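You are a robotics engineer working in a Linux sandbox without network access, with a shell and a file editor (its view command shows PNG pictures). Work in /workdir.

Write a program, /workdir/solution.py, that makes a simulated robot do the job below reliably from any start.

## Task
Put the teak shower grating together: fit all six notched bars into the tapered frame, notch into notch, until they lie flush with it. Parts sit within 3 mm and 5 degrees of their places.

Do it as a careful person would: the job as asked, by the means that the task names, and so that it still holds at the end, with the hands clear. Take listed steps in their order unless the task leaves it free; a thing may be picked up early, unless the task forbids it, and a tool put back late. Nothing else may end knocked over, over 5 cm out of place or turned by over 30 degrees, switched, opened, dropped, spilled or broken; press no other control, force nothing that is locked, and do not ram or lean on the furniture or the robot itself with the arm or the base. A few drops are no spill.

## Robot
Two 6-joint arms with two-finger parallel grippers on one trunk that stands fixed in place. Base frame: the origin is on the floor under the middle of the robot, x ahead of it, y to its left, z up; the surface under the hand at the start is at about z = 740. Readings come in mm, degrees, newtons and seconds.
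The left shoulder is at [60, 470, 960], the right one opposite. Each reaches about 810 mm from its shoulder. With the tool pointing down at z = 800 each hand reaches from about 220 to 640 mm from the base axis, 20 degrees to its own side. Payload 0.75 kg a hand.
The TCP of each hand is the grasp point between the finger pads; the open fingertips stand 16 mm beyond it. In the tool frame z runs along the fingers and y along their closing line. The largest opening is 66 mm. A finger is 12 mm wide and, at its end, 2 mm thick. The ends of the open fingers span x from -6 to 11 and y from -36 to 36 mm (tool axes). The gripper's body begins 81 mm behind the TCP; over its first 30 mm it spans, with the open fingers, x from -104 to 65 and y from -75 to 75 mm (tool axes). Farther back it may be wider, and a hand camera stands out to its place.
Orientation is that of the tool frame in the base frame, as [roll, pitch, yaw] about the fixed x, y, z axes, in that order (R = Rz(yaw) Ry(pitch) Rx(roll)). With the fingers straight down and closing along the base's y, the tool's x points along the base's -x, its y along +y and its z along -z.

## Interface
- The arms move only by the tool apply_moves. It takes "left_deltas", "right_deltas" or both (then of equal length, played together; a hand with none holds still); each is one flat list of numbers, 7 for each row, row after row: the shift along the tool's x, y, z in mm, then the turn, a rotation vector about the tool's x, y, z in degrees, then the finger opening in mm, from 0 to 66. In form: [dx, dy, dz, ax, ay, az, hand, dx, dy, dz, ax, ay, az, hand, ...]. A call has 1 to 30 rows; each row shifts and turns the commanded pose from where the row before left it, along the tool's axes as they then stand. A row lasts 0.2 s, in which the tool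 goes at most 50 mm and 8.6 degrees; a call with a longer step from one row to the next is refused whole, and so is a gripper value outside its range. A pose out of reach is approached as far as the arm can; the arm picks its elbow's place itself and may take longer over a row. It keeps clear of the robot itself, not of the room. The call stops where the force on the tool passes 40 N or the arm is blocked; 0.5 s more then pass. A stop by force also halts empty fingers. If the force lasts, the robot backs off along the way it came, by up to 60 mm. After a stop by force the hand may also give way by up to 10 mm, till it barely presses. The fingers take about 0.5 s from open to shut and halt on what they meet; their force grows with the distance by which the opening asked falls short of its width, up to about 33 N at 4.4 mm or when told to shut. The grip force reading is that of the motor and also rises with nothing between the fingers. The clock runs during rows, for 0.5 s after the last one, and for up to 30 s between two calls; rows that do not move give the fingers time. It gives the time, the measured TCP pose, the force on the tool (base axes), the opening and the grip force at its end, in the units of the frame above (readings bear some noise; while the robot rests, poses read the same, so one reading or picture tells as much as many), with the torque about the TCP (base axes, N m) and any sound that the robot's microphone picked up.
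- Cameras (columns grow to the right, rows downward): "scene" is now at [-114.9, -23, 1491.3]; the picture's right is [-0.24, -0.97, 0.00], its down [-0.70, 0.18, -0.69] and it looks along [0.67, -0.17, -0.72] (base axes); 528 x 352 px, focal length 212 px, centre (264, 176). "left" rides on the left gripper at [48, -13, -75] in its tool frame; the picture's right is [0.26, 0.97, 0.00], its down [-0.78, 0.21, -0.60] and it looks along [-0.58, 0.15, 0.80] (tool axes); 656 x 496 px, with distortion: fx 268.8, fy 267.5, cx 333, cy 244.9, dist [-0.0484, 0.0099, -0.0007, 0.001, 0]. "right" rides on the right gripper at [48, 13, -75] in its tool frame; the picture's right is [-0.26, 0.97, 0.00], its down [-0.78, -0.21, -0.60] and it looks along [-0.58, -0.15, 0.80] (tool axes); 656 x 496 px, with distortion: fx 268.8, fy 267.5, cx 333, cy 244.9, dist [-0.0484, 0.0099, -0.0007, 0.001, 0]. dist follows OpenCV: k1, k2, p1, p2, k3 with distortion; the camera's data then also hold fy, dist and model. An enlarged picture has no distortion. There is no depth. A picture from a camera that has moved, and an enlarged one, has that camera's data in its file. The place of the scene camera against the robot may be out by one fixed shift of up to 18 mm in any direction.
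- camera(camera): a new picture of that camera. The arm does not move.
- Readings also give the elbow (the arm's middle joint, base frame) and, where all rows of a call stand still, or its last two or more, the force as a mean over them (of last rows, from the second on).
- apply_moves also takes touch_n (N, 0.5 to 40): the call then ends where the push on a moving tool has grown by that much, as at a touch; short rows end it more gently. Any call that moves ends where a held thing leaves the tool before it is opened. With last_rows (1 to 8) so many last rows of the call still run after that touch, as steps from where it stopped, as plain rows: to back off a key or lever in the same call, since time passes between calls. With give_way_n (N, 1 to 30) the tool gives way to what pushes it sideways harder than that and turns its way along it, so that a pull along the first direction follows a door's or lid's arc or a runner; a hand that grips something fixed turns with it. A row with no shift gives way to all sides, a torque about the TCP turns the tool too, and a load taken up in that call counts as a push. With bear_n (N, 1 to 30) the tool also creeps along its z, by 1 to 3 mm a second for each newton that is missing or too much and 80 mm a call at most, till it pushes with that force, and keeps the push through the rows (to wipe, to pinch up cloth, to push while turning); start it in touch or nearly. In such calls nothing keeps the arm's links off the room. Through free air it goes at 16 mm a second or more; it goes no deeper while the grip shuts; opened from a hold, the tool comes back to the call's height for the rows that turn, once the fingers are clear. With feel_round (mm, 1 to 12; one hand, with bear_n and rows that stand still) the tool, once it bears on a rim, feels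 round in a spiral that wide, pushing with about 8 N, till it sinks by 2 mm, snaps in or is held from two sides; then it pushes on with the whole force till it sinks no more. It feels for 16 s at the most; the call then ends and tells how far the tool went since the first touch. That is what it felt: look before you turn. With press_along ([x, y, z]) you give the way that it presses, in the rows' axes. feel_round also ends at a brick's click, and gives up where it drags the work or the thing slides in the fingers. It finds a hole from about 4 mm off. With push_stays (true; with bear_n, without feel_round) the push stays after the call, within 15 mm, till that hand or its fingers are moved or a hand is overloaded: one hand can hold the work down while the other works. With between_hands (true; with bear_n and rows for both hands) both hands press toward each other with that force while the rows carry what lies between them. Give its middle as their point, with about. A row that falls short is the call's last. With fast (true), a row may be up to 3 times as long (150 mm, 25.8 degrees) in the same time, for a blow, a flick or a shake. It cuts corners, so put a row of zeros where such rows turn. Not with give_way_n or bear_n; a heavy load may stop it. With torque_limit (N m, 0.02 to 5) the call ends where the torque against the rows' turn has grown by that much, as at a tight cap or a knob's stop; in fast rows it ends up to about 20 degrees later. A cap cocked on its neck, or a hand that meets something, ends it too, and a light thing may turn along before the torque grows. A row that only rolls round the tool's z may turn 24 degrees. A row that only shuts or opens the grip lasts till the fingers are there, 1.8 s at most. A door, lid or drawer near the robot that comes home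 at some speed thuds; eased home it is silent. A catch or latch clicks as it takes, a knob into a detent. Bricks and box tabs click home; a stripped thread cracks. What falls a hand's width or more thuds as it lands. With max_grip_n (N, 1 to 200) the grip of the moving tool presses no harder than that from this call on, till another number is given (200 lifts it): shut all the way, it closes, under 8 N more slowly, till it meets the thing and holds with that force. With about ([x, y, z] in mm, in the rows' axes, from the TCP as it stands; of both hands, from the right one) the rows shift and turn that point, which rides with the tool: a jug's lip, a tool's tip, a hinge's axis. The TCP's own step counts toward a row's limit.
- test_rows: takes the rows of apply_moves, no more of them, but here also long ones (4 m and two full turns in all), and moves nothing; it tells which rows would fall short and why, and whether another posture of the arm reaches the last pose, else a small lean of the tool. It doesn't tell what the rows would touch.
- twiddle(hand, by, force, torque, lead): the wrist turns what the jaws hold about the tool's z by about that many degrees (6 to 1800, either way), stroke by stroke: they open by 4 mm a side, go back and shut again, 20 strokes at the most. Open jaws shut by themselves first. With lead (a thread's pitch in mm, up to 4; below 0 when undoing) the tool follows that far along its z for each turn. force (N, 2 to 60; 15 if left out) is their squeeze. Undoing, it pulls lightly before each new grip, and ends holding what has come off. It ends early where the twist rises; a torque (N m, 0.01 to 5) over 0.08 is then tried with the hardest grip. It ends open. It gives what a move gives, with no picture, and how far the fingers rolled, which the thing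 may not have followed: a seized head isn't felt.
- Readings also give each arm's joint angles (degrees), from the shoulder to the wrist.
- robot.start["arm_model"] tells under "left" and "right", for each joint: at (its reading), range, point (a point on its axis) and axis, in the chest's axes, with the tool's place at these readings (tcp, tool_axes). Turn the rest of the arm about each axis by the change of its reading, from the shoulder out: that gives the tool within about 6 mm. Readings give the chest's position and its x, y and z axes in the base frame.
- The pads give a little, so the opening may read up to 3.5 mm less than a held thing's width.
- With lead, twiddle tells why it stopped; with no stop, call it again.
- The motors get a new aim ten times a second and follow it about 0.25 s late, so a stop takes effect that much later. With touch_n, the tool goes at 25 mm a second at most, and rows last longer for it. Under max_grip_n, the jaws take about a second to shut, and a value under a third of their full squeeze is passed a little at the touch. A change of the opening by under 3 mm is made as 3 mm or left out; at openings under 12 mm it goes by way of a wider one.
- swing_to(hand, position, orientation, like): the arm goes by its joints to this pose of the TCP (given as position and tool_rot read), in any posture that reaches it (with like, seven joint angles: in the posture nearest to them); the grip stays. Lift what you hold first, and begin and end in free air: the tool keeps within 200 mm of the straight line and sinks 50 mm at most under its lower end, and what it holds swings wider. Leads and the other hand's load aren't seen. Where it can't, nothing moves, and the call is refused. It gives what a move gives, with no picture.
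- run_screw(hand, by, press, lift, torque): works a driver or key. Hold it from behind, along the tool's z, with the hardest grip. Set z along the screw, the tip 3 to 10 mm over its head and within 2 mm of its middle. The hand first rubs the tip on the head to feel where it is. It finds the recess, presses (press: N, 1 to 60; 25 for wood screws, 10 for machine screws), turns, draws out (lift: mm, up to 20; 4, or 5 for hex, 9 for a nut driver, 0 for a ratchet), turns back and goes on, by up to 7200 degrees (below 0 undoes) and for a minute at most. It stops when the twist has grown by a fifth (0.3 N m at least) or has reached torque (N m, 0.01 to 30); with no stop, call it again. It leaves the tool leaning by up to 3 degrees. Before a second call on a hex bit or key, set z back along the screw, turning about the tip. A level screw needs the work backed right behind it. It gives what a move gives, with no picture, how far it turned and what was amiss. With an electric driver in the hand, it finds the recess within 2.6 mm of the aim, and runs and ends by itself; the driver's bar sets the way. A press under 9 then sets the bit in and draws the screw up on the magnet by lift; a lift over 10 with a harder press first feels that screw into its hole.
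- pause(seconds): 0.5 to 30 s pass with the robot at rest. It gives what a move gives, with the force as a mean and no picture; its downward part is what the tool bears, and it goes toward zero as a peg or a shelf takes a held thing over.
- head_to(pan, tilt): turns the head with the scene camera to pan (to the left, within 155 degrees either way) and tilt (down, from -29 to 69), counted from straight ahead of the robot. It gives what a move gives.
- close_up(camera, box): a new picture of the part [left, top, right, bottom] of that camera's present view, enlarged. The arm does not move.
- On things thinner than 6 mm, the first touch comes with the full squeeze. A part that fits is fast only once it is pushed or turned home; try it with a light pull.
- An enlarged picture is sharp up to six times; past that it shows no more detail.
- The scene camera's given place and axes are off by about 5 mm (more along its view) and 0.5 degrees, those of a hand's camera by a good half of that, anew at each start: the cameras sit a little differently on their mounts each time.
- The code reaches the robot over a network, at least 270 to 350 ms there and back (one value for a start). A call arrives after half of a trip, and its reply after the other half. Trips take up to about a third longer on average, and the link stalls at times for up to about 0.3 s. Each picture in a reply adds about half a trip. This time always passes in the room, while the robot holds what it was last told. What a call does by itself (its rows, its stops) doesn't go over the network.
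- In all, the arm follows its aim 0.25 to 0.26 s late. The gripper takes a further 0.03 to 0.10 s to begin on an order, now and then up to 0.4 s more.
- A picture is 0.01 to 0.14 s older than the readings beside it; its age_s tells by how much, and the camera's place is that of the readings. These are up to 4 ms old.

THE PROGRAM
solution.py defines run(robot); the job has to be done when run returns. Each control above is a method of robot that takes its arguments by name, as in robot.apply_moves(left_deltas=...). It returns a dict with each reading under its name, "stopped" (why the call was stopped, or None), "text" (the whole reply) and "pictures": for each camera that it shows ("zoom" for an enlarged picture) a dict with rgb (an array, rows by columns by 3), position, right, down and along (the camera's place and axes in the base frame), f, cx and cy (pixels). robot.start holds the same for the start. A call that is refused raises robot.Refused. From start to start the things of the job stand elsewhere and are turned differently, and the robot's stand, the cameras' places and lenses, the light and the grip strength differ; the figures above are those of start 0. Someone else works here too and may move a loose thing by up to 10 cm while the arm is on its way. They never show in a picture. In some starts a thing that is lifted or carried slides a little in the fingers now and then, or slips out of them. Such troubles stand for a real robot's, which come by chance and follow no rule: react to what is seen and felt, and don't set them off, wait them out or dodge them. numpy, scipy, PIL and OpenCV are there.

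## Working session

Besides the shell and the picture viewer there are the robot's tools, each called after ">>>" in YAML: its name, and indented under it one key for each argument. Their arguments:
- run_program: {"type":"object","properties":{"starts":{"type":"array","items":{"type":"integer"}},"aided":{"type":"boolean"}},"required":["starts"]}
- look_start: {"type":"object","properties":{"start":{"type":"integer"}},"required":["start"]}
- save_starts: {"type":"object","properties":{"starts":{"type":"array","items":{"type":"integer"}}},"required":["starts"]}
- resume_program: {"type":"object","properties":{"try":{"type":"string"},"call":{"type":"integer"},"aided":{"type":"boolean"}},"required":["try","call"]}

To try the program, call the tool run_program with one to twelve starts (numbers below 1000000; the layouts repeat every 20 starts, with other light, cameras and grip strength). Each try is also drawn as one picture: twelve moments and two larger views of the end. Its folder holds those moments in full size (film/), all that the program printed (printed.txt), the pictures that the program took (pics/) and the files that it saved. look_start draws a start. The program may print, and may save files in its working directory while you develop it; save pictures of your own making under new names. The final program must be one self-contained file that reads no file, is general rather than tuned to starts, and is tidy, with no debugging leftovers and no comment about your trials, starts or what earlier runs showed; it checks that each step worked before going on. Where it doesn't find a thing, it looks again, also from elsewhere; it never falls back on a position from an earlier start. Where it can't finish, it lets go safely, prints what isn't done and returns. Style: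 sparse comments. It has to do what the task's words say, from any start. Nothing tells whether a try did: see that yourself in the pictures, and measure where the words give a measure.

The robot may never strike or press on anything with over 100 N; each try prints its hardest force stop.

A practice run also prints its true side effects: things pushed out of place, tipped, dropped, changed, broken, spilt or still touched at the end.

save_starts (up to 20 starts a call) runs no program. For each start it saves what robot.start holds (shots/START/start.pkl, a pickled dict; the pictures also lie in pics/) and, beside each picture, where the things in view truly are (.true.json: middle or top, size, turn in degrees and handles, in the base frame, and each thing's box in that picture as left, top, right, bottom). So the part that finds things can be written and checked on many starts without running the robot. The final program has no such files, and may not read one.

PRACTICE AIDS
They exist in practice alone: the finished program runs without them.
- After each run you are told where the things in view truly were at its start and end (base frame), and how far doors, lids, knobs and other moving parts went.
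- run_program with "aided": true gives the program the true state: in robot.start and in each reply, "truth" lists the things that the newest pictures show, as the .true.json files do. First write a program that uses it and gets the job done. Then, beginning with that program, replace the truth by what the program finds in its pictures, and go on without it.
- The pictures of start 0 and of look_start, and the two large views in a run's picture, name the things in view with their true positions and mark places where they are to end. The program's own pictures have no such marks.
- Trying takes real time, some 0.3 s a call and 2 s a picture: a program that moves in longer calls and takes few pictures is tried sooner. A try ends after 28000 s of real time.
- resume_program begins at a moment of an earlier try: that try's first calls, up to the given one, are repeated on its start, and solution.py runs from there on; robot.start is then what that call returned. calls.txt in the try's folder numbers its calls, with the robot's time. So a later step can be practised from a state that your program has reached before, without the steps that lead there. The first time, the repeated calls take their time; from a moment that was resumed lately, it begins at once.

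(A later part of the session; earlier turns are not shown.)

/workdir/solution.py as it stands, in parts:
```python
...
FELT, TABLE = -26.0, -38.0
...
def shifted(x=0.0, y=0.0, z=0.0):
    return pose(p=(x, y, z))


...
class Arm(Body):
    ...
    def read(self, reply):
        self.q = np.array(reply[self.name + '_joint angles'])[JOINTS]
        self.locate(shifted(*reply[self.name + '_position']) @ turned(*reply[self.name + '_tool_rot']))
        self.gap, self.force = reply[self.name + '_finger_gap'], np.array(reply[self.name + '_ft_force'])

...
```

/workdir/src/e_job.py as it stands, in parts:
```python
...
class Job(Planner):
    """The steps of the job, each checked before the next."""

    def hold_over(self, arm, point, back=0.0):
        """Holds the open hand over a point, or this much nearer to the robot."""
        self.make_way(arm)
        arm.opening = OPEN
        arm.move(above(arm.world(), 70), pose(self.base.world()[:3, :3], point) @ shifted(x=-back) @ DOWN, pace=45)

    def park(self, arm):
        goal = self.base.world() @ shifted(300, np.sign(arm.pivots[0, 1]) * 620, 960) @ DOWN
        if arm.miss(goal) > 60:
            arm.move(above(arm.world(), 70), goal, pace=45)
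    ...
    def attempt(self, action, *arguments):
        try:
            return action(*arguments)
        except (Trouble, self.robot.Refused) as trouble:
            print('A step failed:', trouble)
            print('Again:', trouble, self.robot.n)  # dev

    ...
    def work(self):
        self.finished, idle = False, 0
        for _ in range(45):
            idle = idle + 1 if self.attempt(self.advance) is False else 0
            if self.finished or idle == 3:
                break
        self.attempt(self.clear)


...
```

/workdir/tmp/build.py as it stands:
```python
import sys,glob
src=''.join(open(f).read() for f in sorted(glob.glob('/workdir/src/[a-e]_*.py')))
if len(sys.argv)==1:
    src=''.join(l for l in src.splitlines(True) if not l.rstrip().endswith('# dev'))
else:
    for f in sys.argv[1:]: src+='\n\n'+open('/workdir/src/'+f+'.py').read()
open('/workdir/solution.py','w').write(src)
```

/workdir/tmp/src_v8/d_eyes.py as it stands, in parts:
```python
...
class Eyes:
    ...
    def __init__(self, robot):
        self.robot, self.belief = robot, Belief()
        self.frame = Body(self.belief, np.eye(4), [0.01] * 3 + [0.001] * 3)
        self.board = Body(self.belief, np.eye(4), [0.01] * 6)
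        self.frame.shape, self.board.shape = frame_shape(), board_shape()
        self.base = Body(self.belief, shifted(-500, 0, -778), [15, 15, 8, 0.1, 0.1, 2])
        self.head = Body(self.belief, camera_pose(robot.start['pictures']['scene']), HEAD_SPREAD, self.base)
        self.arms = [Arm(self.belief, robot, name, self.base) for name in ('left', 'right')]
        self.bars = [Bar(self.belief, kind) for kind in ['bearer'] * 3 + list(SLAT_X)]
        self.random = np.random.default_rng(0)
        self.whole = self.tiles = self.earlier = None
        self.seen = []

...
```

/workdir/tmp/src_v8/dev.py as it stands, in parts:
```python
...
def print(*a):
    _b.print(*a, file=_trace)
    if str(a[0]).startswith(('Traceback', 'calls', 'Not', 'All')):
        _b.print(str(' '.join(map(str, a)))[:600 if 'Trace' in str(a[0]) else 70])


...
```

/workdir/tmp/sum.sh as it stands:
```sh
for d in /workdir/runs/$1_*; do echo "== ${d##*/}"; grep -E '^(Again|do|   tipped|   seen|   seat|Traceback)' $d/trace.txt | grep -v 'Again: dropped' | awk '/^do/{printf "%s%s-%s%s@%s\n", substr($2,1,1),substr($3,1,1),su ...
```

```bash
cd /workdir && bash tmp/sum.sh 029 2>/dev/null | sed 's/Again drawn[^|]*|//g' | cut -c1-520; python3 tmp/build.py && wc -l solution.py && awk 'length>120{print FILENAME": "FNR": "length}' solution.py; grep -n "print(\|open(\|pickle\|dev\b\|truth" solution.py; python3 - <<'E'
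import ast,re,collections
src=open('/workdir/solution.py').read(); t=ast.parse(src)
used=collections.Counter()
for n in ast.walk(t):
    if isinstance(n,ast.Name) and isinstance(n.ctx,ast.Load): used[n.id]+=1
    if isinstance(n,ast.Attribute) and isinstance(n.ctx,ast.Load): used[n.attr]+=1
defs=set()
for n in ast.walk(t):
    if isinstance(n,(ast.FunctionDef,ast.ClassDef)): defs.add(n.name)
    if isinstance(n,ast.Name) and isinstance(n.ctx,ast.Store): defs.add(n.id)
    if isinstance(n,ast.Attribute) and isinstance(n.ctx,ast.Store): defs.add(n.attr)
    if isinstance(n,(ast.Import,ast.ImportFrom)): defs|={a.asname or a.name for a in n.names}
print('unused',sorted(d for d in defs if not used[d] and not d.startswith('_')))
for f in ast.walk(t):
    if isinstance(f,ast.FunctionDef):
        ld={n.id for n in ast.walk(f) if isinstance(n,ast.Name) and isinstance(n.ctx,ast.Load)}
        st={n.id for n in ast.walk(f) if isinstance(n,ast.Name) and isinstance(n.ctx,ast.Store)}|{a.arg for a in f.args.args}
        u=st-ld-{'_','self'}
        if u: print(f.name,u)
E
grep -n "^ *#" solution.py
```

```text
== 029_start1
fr-bea@14|ml-bea@55|DROP|ml-bea@83|SLIP|fr-bea@108|DROP|fr-bea@134|the bearer not as seen 140|ml-bea@148|SLIP|ml-bea@175|fr-bea@210|ml-bea@253|DROP|ml-bea@281|fr-bea@314|SLIP|fr-bea@341|DROP|fr-bea@371|fr-sho@420|fr-lon@469|ml-med@520|fr-med@553|
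== 029_start11
fr-bea@12|DROP|fr-bea@38|ml-bea@79|fr-bea@118|ml-bea@163|DROP|ml-bea@185|fr-bea@214|DROP|fr-bea@242|fr-sho@282|fr-lon@325|ml-med@366|DROP|ml-med@390|fr-med@421|
== 029_start16
fr-bea@12|DROP|fr-bea@36|ml-bea@75|SLIP|ml-bea@96|fr-bea@129|DROP|fr-bea@151|ml-bea@197|fr-bea@228|DROP|ml-bear1@250|ml-bea@286|fr-bea@315|SLIP|fr-bea@338|DROP|fr-bea@366|fr-sho@413|   seen True [ 0.35 -5.28 10.77] 0.9 12.1|fr-lon@490|SLIP|mr-lonr3@521|fr-lon@550|SLIP|mr-lonr1@571|fr-lon@604|ml-med@649|fr-med@682|
== 029_start19
fr-bea@12|fr-bea@51|DROP|ml-bea@78|fr-bea@107|ml-bea@150|DROP|ml-bea@172|fr-bea@201|fr-sho@246|fr-lon@285|DROP|fr-lon@307|ml-med@346|DROP|ml-med@368|fr-med@397|
== 029_start5
fr-bea@12|DROP|fr-bea@36|ml-bea@81|fr-bea@114|DROP|fr-bea@140|mr-bear1@181|fr-bea@228|DROP|fr-bea@255|fr-sho@296|fr-lon@339|fr-med@380|
== 029_start8
fr-bea@12|SLIP|fr-bea@33|DROP|fr-bea@55|fr-bea@102|DROP|fr-bea@128|ml-bea@171|fr-bea@206|fr-sho@247|DROP|fr-lon@271|fr-sho@318|SLIP|fr-sho@341|ml-med@386|DROP|ml-med@410|fr-med@443|
1550 solution.py
1520:            print('A step failed:', trouble)
1548:        print('All six bars lie flush in the frame.')
1550:        print('Not done:', ', '.join(job.missing()) or 'the last check')
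unused ['run']
332:        # Felt in deep shadow takes on the colour of the wood.
414:# From the shoulder to the wrist with a straight elbow, and from the wrist to the TCP.
418:# Finger corners in tool axes, y counted outward from the pad.
465:        # Rows count from the commanded pose, so it is set to a known one.
649:# How far a pose may be out: along x, y, z and about them.
656:# So often a bar that seems to lie in its slot is measured, before it is taken out again.
959:        # An edge may be hidden behind known wood.
1068:        # A guess has to explain more than the known edges that it would hide.
1115:# How far the fingertips reach below a bar's top, and how much less where something is in their way.
1117:# The middle of the pads' hold, in tool axes.
1316:        # The fingers centre the bar between them and square it up.
1413:            # A bar that has slid in the fingers is laid down and taken anew.
```

```bash
cd /workdir && python3 - <<'E'
def sub(p,old,new,n=1):
    s=open(p).read(); assert s.count(old)==n,(old,s.count(old)); open(p,'w').write(s.replace(old,new))
D,E='src/d_eyes.py','src/e_job.py'
sub(D,"shifted(-500, 0, -778)","AHEAD",2)
sub(D,"[15, 15, 8, 0.1, 0.1, 2]","BASE_SPREAD",2)
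sub(D,"# How far a pose may be out: along x, y, z and about them.\n","# The robot's base as seen from the middle of the table top that is searched for the frame.\nAHEAD = shifted(-500, 0, TABLE - 740)\n# How far a pose may be out: along x, y, z and about them.\nBASE_SPREAD = [15, 15, 8, 0.1, 0.1, 2]\n")
sub(D,"# So often a bar that seems to lie in its slot is measured, before it is taken out again.","# How often a bar that seems to lie in its slot is measured, before it is taken out again.")
sub(E,"except (Trouble, self.robot.Refused) as trouble:","except (Trouble, self.robot.Refused, np.linalg.LinAlgError) as trouble:")
sub(E,'''    """The steps of the job, each checked before the next."""
''','''    """The steps of the job, each checked before the next."""

    finished = False
''')
sub(E,"        self.finished, idle = False, 0\n","        idle = 0\n")
E
python3 tmp/build.py && python3 -c "
import solution; print(solution.AHEAD[:3,3])" && rm -rf __pycache__ && md5sum solution.py && cp -r src tmp/src_v9 && cp solution.py tmp/final_v9.py
```

```text
[-500.    0. -778.]
11dc1084deb8f5893d3d9b91bb87cca2  solution.py
```

>>> run_program:
  starts: [38,39,40,41,42,43,44,45,46,47]

```text
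start 38: the program ran to its end; ended at 582 s after 391 calls; force stops 0; side effects: none; picture: runs/030_start38/film.png
truly, at the start (base frame, mm): notched teak bearer middle [445.0, 185.0, 763.0], turned -90.0 degrees; notched teak bearer middle [455.0, -430.0, 763.0], turned -90.0 degrees; notched teak bearer middle [465.0, 65.0, 763.0], turned -90.0 degrees; long teak cross slat middle [455.0, -490.0, 763.0], turned 0.0 degrees; medium teak cross slat middle [455.0, 125.0, 763.0], turned 180.0 degrees; short teak cross slat middle [455.0, -370.0, 763.0], turned 180.0 degrees; teak grating frame middle [455.0, -150.0, 765.0], turned -90.0 degrees; grating work board middle [455.0, -150.0, 750.0], turned -90.0 degrees
truly, at the end (base frame, mm): notched teak bearer middle [455.0, -99.0, 767.0], turned -90.0 degrees; notched teak bearer middle [455.0, -200.0, 767.0], turned -90.0 degrees; notched teak bearer middle [455.0, -149.0, 767.0], turned -90.0 degrees; long teak cross slat middle [405.0, -149.0, 767.0], turned -90.0 degrees; medium teak cross slat middle [455.0, -150.0, 767.0], turned -90.0 degrees; short teak cross slat middle [505.0, -150.0, 767.0], turned -90.0 degrees
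A step failed: the bearer does not lie as it was seen
All six bars lie flush in the frame.

start 39: the program ran to its end; ended at 720 s after 487 calls; force stops 0; side effects: none; picture: runs/030_start39/film.png
truly, at the start (base frame, mm): notched teak bearer middle [408.0, 142.0, 763.0], turned -95.0 degrees; notched teak bearer middle [455.0, -480.0, 763.0], turned -90.0 degrees; notched teak bearer middle [465.0, 15.0, 763.0], turned -90.0 degrees; long teak cross slat middle [455.0, -540.0, 763.0], turned 0.0 degrees; medium teak cross slat middle [455.0, 75.0, 763.0], turned 180.0 degrees; short teak cross slat middle [455.0, -420.0, 763.0], turned 180.0 degrees; teak grating frame middle [455.0, -200.0, 765.0], turned -90.0 degrees; grating work board middle [455.0, -200.0, 750.0], turned -90.0 degrees
truly, at the end (base frame, mm): notched teak bearer middle [455.0, -149.0, 767.0], turned -90.0 degrees; notched teak bearer middle [456.0, -249.0, 767.0], turned -90.0 degrees; notched teak bearer middle [456.0, -199.0, 767.0], turned -90.0 degrees; long teak cross slat middle [406.0, -199.0, 767.0], turned -90.0 degrees; medium teak cross slat middle [455.0, -199.0, 767.0], turned -90.0 degrees; short teak cross slat middle [506.0, -199.0, 767.0], turned -90.0 degrees
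A step failed: stopped in row 5 (right hand): the held thing left the tool; the commanded pose is now the measured one
A step failed: stopped in row 6 (left hand): the held thing left the tool; the commanded pose is now the measured one
A step failed: stopped in row 20 (left hand): the held thing left the tool; the commanded pose is now the measured one
All six bars lie flush in the frame.

start 40: the program ran to its end; ended at 484 s after 319 calls; force stops 0; side effects: none; picture: runs/030_start40/film.png
truly, at the start (base frame, mm): notched teak bearer middle [495.0, 85.0, 763.0], turned -90.0 degrees; notched teak bearer middle [505.0, -530.0, 763.0], turned -90.0 degrees; notched teak bearer middle [515.0, -35.0, 763.0], turned -90.0 degrees; long teak cross slat middle [505.0, -590.0, 763.0], turned 0.0 degrees; medium teak cross slat middle [505.0, 25.0, 763.0], turned 180.0 degrees; short teak cross slat middle [505.0, -470.0, 763.0], turned 180.0 degrees; teak grating frame middle [505.0, -250.0, 765.0], turned -90.0 degrees; grating work board middle [505.0, -250.0, 750.0], turned -90.0 degrees
truly, at the end (base frame, mm): notched teak bearer middle [504.0, -249.0, 767.0], turned -90.0 degrees; notched teak bearer middle [504.0, -299.0, 767.0], turned -90.0 degrees; notched teak bearer middle [504.0, -199.0, 767.0], turned -90.0 degrees; long teak cross slat middle [454.0, -249.0, 767.0], turned -90.0 degrees; medium teak cross slat middle [504.0, -249.0, 767.0], turned -90.0 degrees; short teak cross slat middle [554.0, -249.0, 767.0], turned -90.0 degrees
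A step failed: the short slat does not lie as it was seen
All six bars lie flush in the frame.

start 41: the program ran to its end; ended at 530 s after 375 calls; force stops 0; side effects: none; picture: runs/030_start41/film.png
truly, at the start (base frame, mm): notched teak bearer middle [475.0, 181.0, 763.0], turned 97.0 degrees; notched teak bearer middle [405.0, -430.0, 763.0], turned -90.0 degrees; notched teak bearer middle [415.0, 65.0, 763.0], turned -90.0 degrees; long teak cross slat middle [405.0, -490.0, 763.0], turned 0.0 degrees; medium teak cross slat middle [405.0, 125.0, 763.0], turned -180.0 degrees; short teak cross slat middle [405.0, -370.0, 763.0], turned -180.0 degrees; teak grating frame middle [405.0, -150.0, 765.0], turned -90.0 degrees; grating work board middle [405.0, -150.0, 750.0], turned -90.0 degrees
truly, at the end (base frame, mm): notched teak bearer middle [405.0, -99.0, 767.0], turned 90.0 degrees; notched teak bearer middle [404.0, -199.0, 767.0], turned -90.0 degrees; notched teak bearer middle [405.0, -149.0, 767.0], turned -90.0 degrees; long teak cross slat middle [355.0, -149.0, 767.0], turned -90.0 degrees; medium teak cross slat middle [404.0, -149.0, 767.0], turned -90.0 degrees; short teak cross slat middle [455.0, -149.0, 767.0], turned -90.0 degrees
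All six bars lie flush in the frame.

start 42: the program ran to its end; ended at 517 s after 363 calls; force stops 0; side effects: none; picture: runs/030_start42/film.png
truly, at the start (base frame, mm): notched teak bearer middle [455.0, 177.0, 763.0], turned -83.0 degrees; notched teak bearer middle [334.0, -420.0, 763.0], turned 83.0 degrees; notched teak bearer middle [415.0, 65.0, 763.0], turned -90.0 degrees; long teak cross slat middle [405.0, -490.0, 763.0], turned 0.0 degrees; medium teak cross slat middle [405.0, 125.0, 763.0], turned 180.0 degrees; short teak cross slat middle [405.0, -370.0, 763.0], turned 180.0 degrees; teak grating frame middle [405.0, -150.0, 765.0], turned -90.0 degrees; grating work board middle [405.0, -150.0, 750.0], turned -90.0 degrees
truly, at the end (base frame, mm): notched teak bearer middle [405.0, -99.0, 767.0], turned -90.0 degrees; notched teak bearer middle [405.0, -199.0, 767.0], turned 90.0 degrees; notched teak bearer middle [405.0, -149.0, 767.0], turned -90.0 degrees; long teak cross slat middle [355.0, -149.0, 767.0], turned -90.0 degrees; medium teak cross slat middle [405.0, -149.0, 767.0], turned -90.0 degrees; short teak cross slat middle [455.0, -149.0, 767.0], turned -90.0 degrees
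A step failed: the bearer does not lie as it was seen
All six bars lie flush in the frame.

start 43: the program ran to its end; ended at 508 s after 341 calls; force stops 0; side effects: none; picture: runs/030_start43/film.png
truly, at the start (base frame, mm): notched teak bearer middle [395.0, 135.0, 763.0], turned -90.0 degrees; notched teak bearer middle [405.0, -480.0, 763.0], turned -90.0 degrees; notched teak bearer middle [415.0, 15.0, 763.0], turned -90.0 degrees; long teak cross slat middle [405.0, -540.0, 763.0], turned 0.0 degrees; medium teak cross slat middle [405.0, 75.0, 763.0], turned 180.0 degrees; short teak cross slat middle [405.0, -420.0, 763.0], turned 180.0 degrees; teak grating frame middle [405.0, -200.0, 765.0], turned -90.0 degrees; grating work board middle [405.0, -200.0, 750.0], turned -90.0 degrees
truly, at the end (base frame, mm): notched teak bearer middle [404.0, -150.0, 767.0], turned -90.0 degrees; notched teak bearer middle [405.0, -250.0, 767.0], turned -90.0 degrees; notched teak bearer middle [404.0, -200.0, 767.0], turned -90.0 degrees; long teak cross slat middle [355.0, -200.0, 767.0], turned -90.0 degrees; medium teak cross slat middle [404.0, -201.0, 767.0], turned -90.0 degrees; short teak cross slat middle [455.0, -200.0, 767.0], turned -90.0 degrees
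A step failed: the bearer does not lie as it was seen
All six bars lie flush in the frame.

start 44: the program ran to its end; ended at 609 s after 425 calls; force stops 0; side effects: none; picture: runs/030_start44/film.png
truly, at the start (base frame, mm): notched teak bearer middle [395.0, 185.0, 763.0], turned -90.0 degrees; notched teak bearer middle [405.0, -430.0, 763.0], turned -90.0 degrees; notched teak bearer middle [415.0, 65.0, 763.0], turned -90.0 degrees; long teak cross slat middle [415.0, -505.0, 763.0], turned 175.0 degrees; medium teak cross slat middle [405.0, 125.0, 763.0], turned 180.0 degrees; short teak cross slat middle [405.0, -370.0, 763.0], turned 180.0 degrees; teak grating frame middle [405.0, -150.0, 765.0], turned -90.0 degrees; grating work board middle [405.0, -150.0, 750.0], turned -90.0 degrees
truly, at the end (base frame, mm): notched teak bearer middle [405.0, -99.0, 767.0], turned 90.0 degrees; notched teak bearer middle [405.0, -199.0, 767.0], turned -90.0 degrees; notched teak bearer middle [405.0, -149.0, 767.0], turned -90.0 degrees; long teak cross slat middle [355.0, -148.0, 767.0], turned -90.0 degrees; medium teak cross slat middle [405.0, -148.0, 767.0], turned -90.0 degrees; short teak cross slat middle [455.0, -149.0, 767.0], turned -90.0 degrees
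A step failed: the bearer does not lie as it was seen
All six bars lie flush in the frame.

start 45: the program ran to its end; ended at 508 s after 344 calls; force stops 0; side effects: none; picture: runs/030_start45/film.png
truly, at the start (base frame, mm): notched teak bearer middle [421.0, 166.0, 763.0], turned -80.0 degrees; notched teak bearer middle [405.0, -480.0, 763.0], turned -90.0 degrees; notched teak bearer middle [415.0, 15.0, 763.0], turned -90.0 degrees; long teak cross slat middle [405.0, -540.0, 763.0], turned 0.0 degrees; medium teak cross slat middle [356.0, 81.0, 763.0], turned -168.0 degrees; short teak cross slat middle [405.0, -420.0, 763.0], turned 180.0 degrees; teak grating frame middle [405.0, -200.0, 765.0], turned -90.0 degrees; grating work board middle [405.0, -200.0, 750.0], turned -90.0 degrees
truly, at the end (base frame, mm): notched teak bearer middle [406.0, -199.0, 767.0], turned -90.0 degrees; notched teak bearer middle [405.0, -249.0, 767.0], turned -90.0 degrees; notched teak bearer middle [406.0, -149.0, 767.0], turned -90.0 degrees; long teak cross slat middle [356.0, -199.0, 767.0], turned -90.0 degrees; medium teak cross slat middle [405.0, -200.0, 767.0], turned -90.0 degrees; short teak cross slat middle [456.0, -199.0, 767.0], turned -90.0 degrees
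A step failed: the bearer does not lie as it was seen
All six bars lie flush in the frame.

start 46: the program ran to its end; ended at 536 s after 347 calls; force stops 0; side effects: none; picture: runs/030_start46/film.png
truly, at the start (base frame, mm): notched teak bearer middle [445.0, 185.0, 763.0], turned -90.0 degrees; notched teak bearer middle [455.0, -430.0, 763.0], turned -90.0 degrees; notched teak bearer middle [465.0, 65.0, 763.0], turned -90.0 degrees; long teak cross slat middle [455.0, -490.0, 763.0], turned 0.0 degrees; medium teak cross slat middle [455.0, 125.0, 763.0], turned 180.0 degrees; short teak cross slat middle [409.0, -358.0, 763.0], turned 175.0 degrees; teak grating frame middle [455.0, -150.0, 765.0], turned -90.0 degrees; grating work board middle [455.0, -150.0, 750.0], turned -90.0 degrees
truly, at the end (base frame, mm): notched teak bearer middle [455.0, -99.0, 767.0], turned -90.0 degrees; notched teak bearer middle [455.0, -199.0, 767.0], turned -90.0 degrees; notched teak bearer middle [455.0, -149.0, 767.0], turned -90.0 degrees; long teak cross slat middle [405.0, -149.0, 767.0], turned -90.0 degrees; medium teak cross slat middle [455.0, -149.0, 767.0], turned -90.0 degrees; short teak cross slat middle [505.0, -149.0, 767.0], turned -90.0 degrees
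A step failed: the bearer does not lie as it was seen
All six bars lie flush in the frame.

start 47: the program ran to its end; ended at 549 s after 385 calls; force stops 0; side effects: none; picture: runs/030_start47/film.png
truly, at the start (base frame, mm): notched teak bearer middle [395.0, 235.0, 763.0], turned -90.0 degrees; notched teak bearer middle [405.0, -380.0, 763.0], turned -90.0 degrees; notched teak bearer middle [415.0, 115.0, 763.0], turned -90.0 degrees; long teak cross slat middle [405.0, -440.0, 763.0], turned 0.0 degrees; medium teak cross slat middle [405.0, 175.0, 763.0], turned 180.0 degrees; short teak cross slat middle [405.0, -320.0, 763.0], turned 180.0 degrees; teak grating frame middle [405.0, -100.0, 765.0], turned -90.0 degrees; grating work board middle [405.0, -100.0, 750.0], turned -90.0 degrees
truly, at the end (base frame, mm): notched teak bearer middle [405.0, -100.0, 767.0], turned 90.0 degrees; notched teak bearer middle [405.0, -150.0, 767.0], turned -90.0 degrees; notched teak bearer middle [405.0, -50.0, 767.0], turned 90.0 degrees; long teak cross slat middle [355.0, -99.0, 767.0], turned -90.0 degrees; medium teak cross slat middle [405.0, -100.0, 767.0], turned -90.0 degrees; short teak cross slat middle [455.0, -99.0, 767.0], turned -90.0 degrees
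All six bars lie flush in the frame.
```

View /workdir/runs/030_start39/film.png

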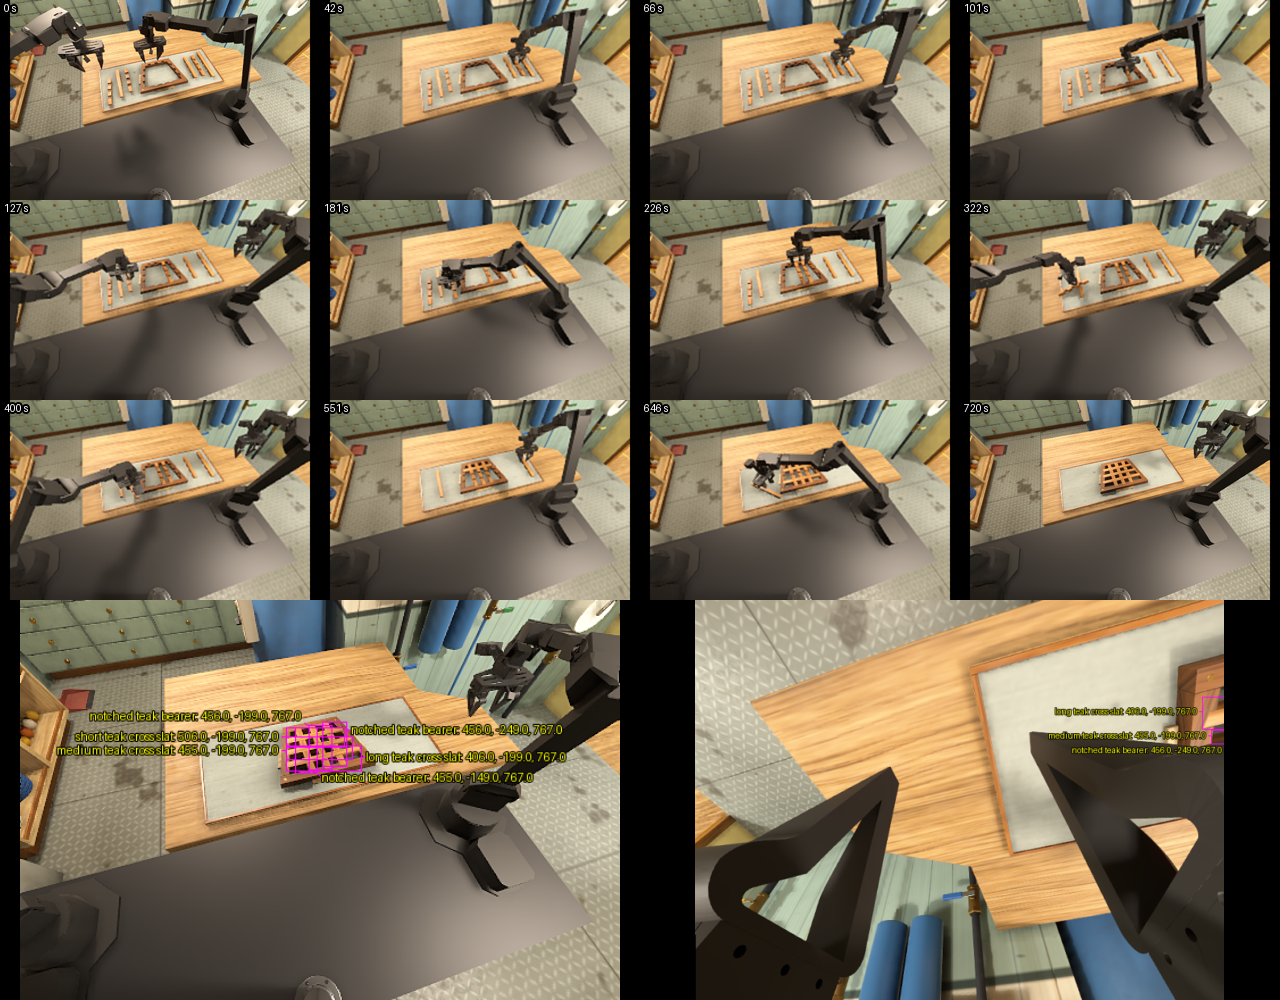

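>>> run_program:
  starts: [48,49,50,51,52,53,54,55,56,57]

```text
start 48: the program ran to its end; ended at 481 s after 335 calls; force stops 0; side effects: none; picture: runs/031_start48/film.png
truly, at the start (base frame, mm): notched teak bearer middle [470.0, 146.0, 763.0], turned -69.0 degrees; notched teak bearer middle [405.0, -480.0, 763.0], turned -90.0 degrees; notched teak bearer middle [391.0, 18.0, 763.0], turned -90.0 degrees; long teak cross slat middle [442.0, -579.0, 763.0], turned 0.0 degrees; medium teak cross slat middle [405.0, 75.0, 763.0], turned 180.0 degrees; short teak cross slat middle [405.0, -420.0, 763.0], turned 180.0 degrees; teak grating frame middle [405.0, -200.0, 765.0], turned -90.0 degrees; grating work board middle [405.0, -200.0, 750.0], turned -90.0 degrees
truly, at the end (base frame, mm): notched teak bearer middle [404.0, -200.0, 767.0], turned -90.0 degrees; notched teak bearer middle [404.0, -250.0, 767.0], turned -90.0 degrees; notched teak bearer middle [404.0, -150.0, 767.0], turned -90.0 degrees; long teak cross slat middle [354.0, -200.0, 767.0], turned -90.0 degrees; medium teak cross slat middle [404.0, -200.0, 767.0], turned -90.0 degrees; short teak cross slat middle [454.0, -200.0, 767.0], turned -90.0 degrees
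All six bars lie flush in the frame.

start 49: the program ran to its end; ended at 583 s after 385 calls; force stops 0; side effects: none; picture: runs/031_start49/film.png
truly, at the start (base frame, mm): notched teak bearer middle [395.0, 185.0, 763.0], turned -90.0 degrees; notched teak bearer middle [405.0, -430.0, 763.0], turned -90.0 degrees; notched teak bearer middle [415.0, 65.0, 763.0], turned -90.0 degrees; long teak cross slat middle [405.0, -490.0, 763.0], turned 0.0 degrees; medium teak cross slat middle [405.0, 125.0, 763.0], turned 180.0 degrees; short teak cross slat middle [405.0, -370.0, 763.0], turned -180.0 degrees; teak grating frame middle [405.0, -150.0, 765.0], turned -90.0 degrees; grating work board middle [405.0, -150.0, 750.0], turned -90.0 degrees
truly, at the end (base frame, mm): notched teak bearer middle [406.0, -100.0, 767.0], turned -90.0 degrees; notched teak bearer middle [405.0, -200.0, 767.0], turned -90.0 degrees; notched teak bearer middle [406.0, -150.0, 767.0], turned -90.0 degrees; long teak cross slat middle [356.0, -150.0, 767.0], turned -90.0 degrees; medium teak cross slat middle [406.0, -150.0, 767.0], turned -90.0 degrees; short teak cross slat middle [456.0, -151.0, 767.0], turned -90.0 degrees
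All six bars lie flush in the frame.

start 50: the program ran to its end; ended at 522 s after 377 calls; force stops 0; side effects: none; picture: runs/031_start50/film.png
truly, at the start (base frame, mm): notched teak bearer middle [343.0, 175.0, 763.0], turned -86.0 degrees; notched teak bearer middle [405.0, -430.0, 763.0], turned -90.0 degrees; notched teak bearer middle [415.0, 65.0, 763.0], turned -90.0 degrees; long teak cross slat middle [405.0, -490.0, 763.0], turned 0.0 degrees; medium teak cross slat middle [405.0, 125.0, 763.0], turned 180.0 degrees; short teak cross slat middle [405.0, -370.0, 763.0], turned 180.0 degrees; teak grating frame middle [405.0, -150.0, 765.0], turned -90.0 degrees; grating work board middle [405.0, -150.0, 750.0], turned -90.0 degrees
truly, at the end (base frame, mm): notched teak bearer middle [404.0, -99.0, 767.0], turned -90.0 degrees; notched teak bearer middle [404.0, -199.0, 767.0], turned -90.0 degrees; notched teak bearer middle [404.0, -149.0, 767.0], turned -90.0 degrees; long teak cross slat middle [354.0, -149.0, 767.0], turned -90.0 degrees; medium teak cross slat middle [404.0, -149.0, 767.0], turned -90.0 degrees; short teak cross slat middle [454.0, -149.0, 767.0], turned -90.0 degrees
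All six bars lie flush in the frame.

start 51: the program ran to its end; ended at 568 s after 409 calls; force stops 0; side effects: none; picture: runs/031_start51/film.png
truly, at the start (base frame, mm): notched teak bearer middle [445.0, 185.0, 763.0], turned -90.0 degrees; notched teak bearer middle [455.0, -430.0, 763.0], turned -90.0 degrees; notched teak bearer middle [465.0, 65.0, 763.0], turned -90.0 degrees; long teak cross slat middle [455.0, -490.0, 763.0], turned 0.0 degrees; medium teak cross slat middle [435.0, 121.0, 763.0], turned -1.0 degrees; short teak cross slat middle [455.0, -370.0, 763.0], turned 180.0 degrees; teak grating frame middle [455.0, -150.0, 765.0], turned -90.0 degrees; grating work board middle [455.0, -150.0, 750.0], turned -90.0 degrees
truly, at the end (base frame, mm): notched teak bearer middle [454.0, -99.0, 767.0], turned -90.0 degrees; notched teak bearer middle [454.0, -199.0, 767.0], turned -90.0 degrees; notched teak bearer middle [454.0, -149.0, 767.0], turned -90.0 degrees; long teak cross slat middle [404.0, -149.0, 767.0], turned -90.0 degrees; medium teak cross slat middle [454.0, -149.0, 767.0], turned -90.0 degrees; short teak cross slat middle [504.0, -149.0, 767.0], turned -90.0 degrees
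All six bars lie flush in the frame.

start 52: the program ran to its end; ended at 515 s after 361 calls; force stops 0; side effects: none; picture: runs/031_start52/film.png
truly, at the start (base frame, mm): notched teak bearer middle [395.0, 235.0, 763.0], turned -90.0 degrees; notched teak bearer middle [405.0, -380.0, 763.0], turned -90.0 degrees; notched teak bearer middle [415.0, 115.0, 763.0], turned -90.0 degrees; long teak cross slat middle [405.0, -440.0, 763.0], turned 0.0 degrees; medium teak cross slat middle [405.0, 175.0, 763.0], turned 180.0 degrees; short teak cross slat middle [405.0, -320.0, 763.0], turned -180.0 degrees; teak grating frame middle [405.0, -100.0, 765.0], turned -90.0 degrees; grating work board middle [405.0, -100.0, 750.0], turned -90.0 degrees
truly, at the end (base frame, mm): notched teak bearer middle [404.0, -49.0, 767.0], turned 90.0 degrees; notched teak bearer middle [404.0, -149.0, 767.0], turned -90.0 degrees; notched teak bearer middle [404.0, -99.0, 767.0], turned 90.0 degrees; long teak cross slat middle [354.0, -99.0, 767.0], turned -90.0 degrees; medium teak cross slat middle [404.0, -100.0, 767.0], turned -90.0 degrees; short teak cross slat middle [454.0, -99.0, 767.0], turned -90.0 degrees
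A step failed: the bearer does not lie as it was seen
All six bars lie flush in the frame.

start 53: the program ran to its end; ended at 668 s after 458 calls; force stops 0; side effects: none; picture: runs/031_start53/film.png
truly, at the start (base frame, mm): notched teak bearer middle [473.0, 195.0, 763.0], turned 82.0 degrees; notched teak bearer middle [405.0, -430.0, 763.0], turned -90.0 degrees; notched teak bearer middle [415.0, 65.0, 763.0], turned -90.0 degrees; long teak cross slat middle [405.0, -490.0, 763.0], turned 0.0 degrees; medium teak cross slat middle [405.0, 125.0, 763.0], turned 180.0 degrees; short teak cross slat middle [405.0, -370.0, 763.0], turned 180.0 degrees; teak grating frame middle [405.0, -150.0, 765.0], turned -90.0 degrees; grating work board middle [405.0, -150.0, 750.0], turned -90.0 degrees
truly, at the end (base frame, mm): notched teak bearer middle [405.0, -100.0, 767.0], turned 90.0 degrees; notched teak bearer middle [406.0, -200.0, 767.0], turned -90.0 degrees; notched teak bearer middle [405.0, -150.0, 767.0], turned -90.0 degrees; long teak cross slat middle [355.0, -149.0, 767.0], turned -90.0 degrees; medium teak cross slat middle [405.0, -149.0, 767.0], turned -90.0 degrees; short teak cross slat middle [455.0, -149.0, 767.0], turned -90.0 degrees
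A step failed: stopped in row 9 (right hand): the held thing left the tool; the commanded pose is now the measured one
A step failed: stopped in row 6 (right hand): the held thing left the tool; the commanded pose is now the measured one
A step failed: the short slat does not lie as it was seen
All six bars lie flush in the frame.

start 54: the program ran to its end; ended at 571 s after 381 calls; force stops 0; side effects: none; picture: runs/031_start54/film.png
truly, at the start (base frame, mm): notched teak bearer middle [445.0, 235.0, 763.0], turned -90.0 degrees; notched teak bearer middle [455.0, -380.0, 763.0], turned -90.0 degrees; notched teak bearer middle [465.0, 115.0, 763.0], turned -90.0 degrees; long teak cross slat middle [455.0, -440.0, 763.0], turned 0.0 degrees; medium teak cross slat middle [455.0, 175.0, 763.0], turned 180.0 degrees; short teak cross slat middle [455.0, -320.0, 763.0], turned 180.0 degrees; teak grating frame middle [455.0, -100.0, 765.0], turned -90.0 degrees; grating work board middle [455.0, -100.0, 750.0], turned -90.0 degrees
truly, at the end (base frame, mm): notched teak bearer middle [454.0, -100.0, 767.0], turned 90.0 degrees; notched teak bearer middle [454.0, -150.0, 767.0], turned -90.0 degrees; notched teak bearer middle [454.0, -50.0, 767.0], turned 90.0 degrees; long teak cross slat middle [404.0, -99.0, 767.0], turned -90.0 degrees; medium teak cross slat middle [454.0, -100.0, 767.0], turned -90.0 degrees; short teak cross slat middle [504.0, -99.0, 767.0], turned -90.0 degrees
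A step failed: the long slat does not lie as it was seen
All six bars lie flush in the frame.

start 55: the program ran to its end; ended at 557 s after 386 calls; force stops 0; side effects: none; picture: runs/031_start55/film.png
truly, at the start (base frame, mm): notched teak bearer middle [395.0, 185.0, 763.0], turned -90.0 degrees; notched teak bearer middle [405.0, -430.0, 763.0], turned -90.0 degrees; notched teak bearer middle [415.0, 65.0, 763.0], turned -90.0 degrees; long teak cross slat middle [405.0, -490.0, 763.0], turned 0.0 degrees; medium teak cross slat middle [405.0, 125.0, 763.0], turned 180.0 degrees; short teak cross slat middle [405.0, -370.0, 763.0], turned -180.0 degrees; teak grating frame middle [405.0, -150.0, 765.0], turned -90.0 degrees; grating work board middle [405.0, -150.0, 750.0], turned -90.0 degrees
truly, at the end (base frame, mm): notched teak bearer middle [405.0, -99.0, 767.0], turned -90.0 degrees; notched teak bearer middle [405.0, -199.0, 767.0], turned -90.0 degrees; notched teak bearer middle [405.0, -149.0, 767.0], turned -90.0 degrees; long teak cross slat middle [355.0, -149.0, 767.0], turned -90.0 degrees; medium teak cross slat middle [404.0, -149.0, 767.0], turned -90.0 degrees; short teak cross slat middle [455.0, -149.0, 767.0], turned -90.0 degrees
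A step failed: stopped in row 4 (right hand): the held thing left the tool; the commanded pose is now the measured one
All six bars lie flush in the frame.

start 56: the program ran to its end; ended at 661 s after 461 calls; force stops 0; side effects: none; picture: runs/031_start56/film.png
truly, at the start (base frame, mm): notched teak bearer middle [395.0, 185.0, 763.0], turned -90.0 degrees; notched teak bearer middle [405.0, -430.0, 763.0], turned -90.0 degrees; notched teak bearer middle [415.0, 65.0, 763.0], turned -90.0 degrees; long teak cross slat middle [405.0, -490.0, 763.0], turned 0.0 degrees; medium teak cross slat middle [384.0, 111.0, 763.0], turned 178.0 degrees; short teak cross slat middle [405.0, -370.0, 763.0], turned 180.0 degrees; teak grating frame middle [405.0, -150.0, 765.0], turned -90.0 degrees; grating work board middle [405.0, -150.0, 750.0], turned -90.0 degrees
truly, at the end (base frame, mm): notched teak bearer middle [406.0, -100.0, 767.0], turned -90.0 degrees; notched teak bearer middle [406.0, -200.0, 767.0], turned -90.0 degrees; notched teak bearer middle [406.0, -150.0, 767.0], turned 90.0 degrees; long teak cross slat middle [356.0, -150.0, 767.0], turned -90.0 degrees; medium teak cross slat middle [406.0, -150.0, 767.0], turned -89.0 degrees; short teak cross slat middle [456.0, -149.0, 767.0], turned -90.0 degrees
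A step failed: the bearer does not lie as it was seen
A step failed: stopped in row 5 (right hand): the held thing left the tool; the commanded pose is now the measured one
All six bars lie flush in the frame.

start 57: the program ran to its end; ended at 600 s after 396 calls; force stops 0; side effects: none; picture: runs/031_start57/film.png
truly, at the start (base frame, mm): notched teak bearer middle [411.0, 204.0, 763.0], turned -88.0 degrees; notched teak bearer middle [520.0, -528.0, 763.0], turned -89.0 degrees; notched teak bearer middle [465.0, 65.0, 763.0], turned -90.0 degrees; long teak cross slat middle [455.0, -490.0, 763.0], turned 0.0 degrees; medium teak cross slat middle [455.0, 125.0, 763.0], turned 180.0 degrees; short teak cross slat middle [455.0, -370.0, 763.0], turned 180.0 degrees; teak grating frame middle [455.0, -150.0, 765.0], turned -90.0 degrees; grating work board middle [455.0, -150.0, 750.0], turned -90.0 degrees
truly, at the end (base frame, mm): notched teak bearer middle [454.0, -99.0, 767.0], turned -90.0 degrees; notched teak bearer middle [454.0, -199.0, 767.0], turned -90.0 degrees; notched teak bearer middle [454.0, -149.0, 767.0], turned -90.0 degrees; long teak cross slat middle [404.0, -149.0, 767.0], turned -90.0 degrees; medium teak cross slat middle [454.0, -149.0, 767.0], turned -90.0 degrees; short teak cross slat middle [504.0, -149.0, 767.0], turned -90.0 degrees
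A step failed: the bearer does not lie as it was seen
All six bars lie flush in the frame.
```

```bash
cd /workdir && md5sum solution.py runs/03[01]_*/solution.py | cut -c1-32 | sort | uniq -c; echo slips; grep -c "left the tool\|slipped" runs/03[01]_*/printed.txt | grep -v ":0"; echo not-as-seen; grep -l "as it was seen" runs/03[01]_*/printed.txt | wc -l; cat runs/03[01]_*/printed.txt | sed 's/in row [0-9]* ([a-z]* hand)//; s/the \(bearer\|[a-z]* slat\)/the bar/' | sort | uniq -c
```

```text
     21 11dc1084deb8f5893d3d9b91bb87cca2
slips
runs/030_start39/printed.txt:3
runs/031_start53/printed.txt:2
runs/031_start55/printed.txt:1
runs/031_start56/printed.txt:1
not-as-seen
12
      7 A step failed: stopped : the held thing left the tool; the commanded pose is now the measured one
     12 A step failed: the bar does not lie as it was seen
     20 All six bars lie flush in the frame.
```

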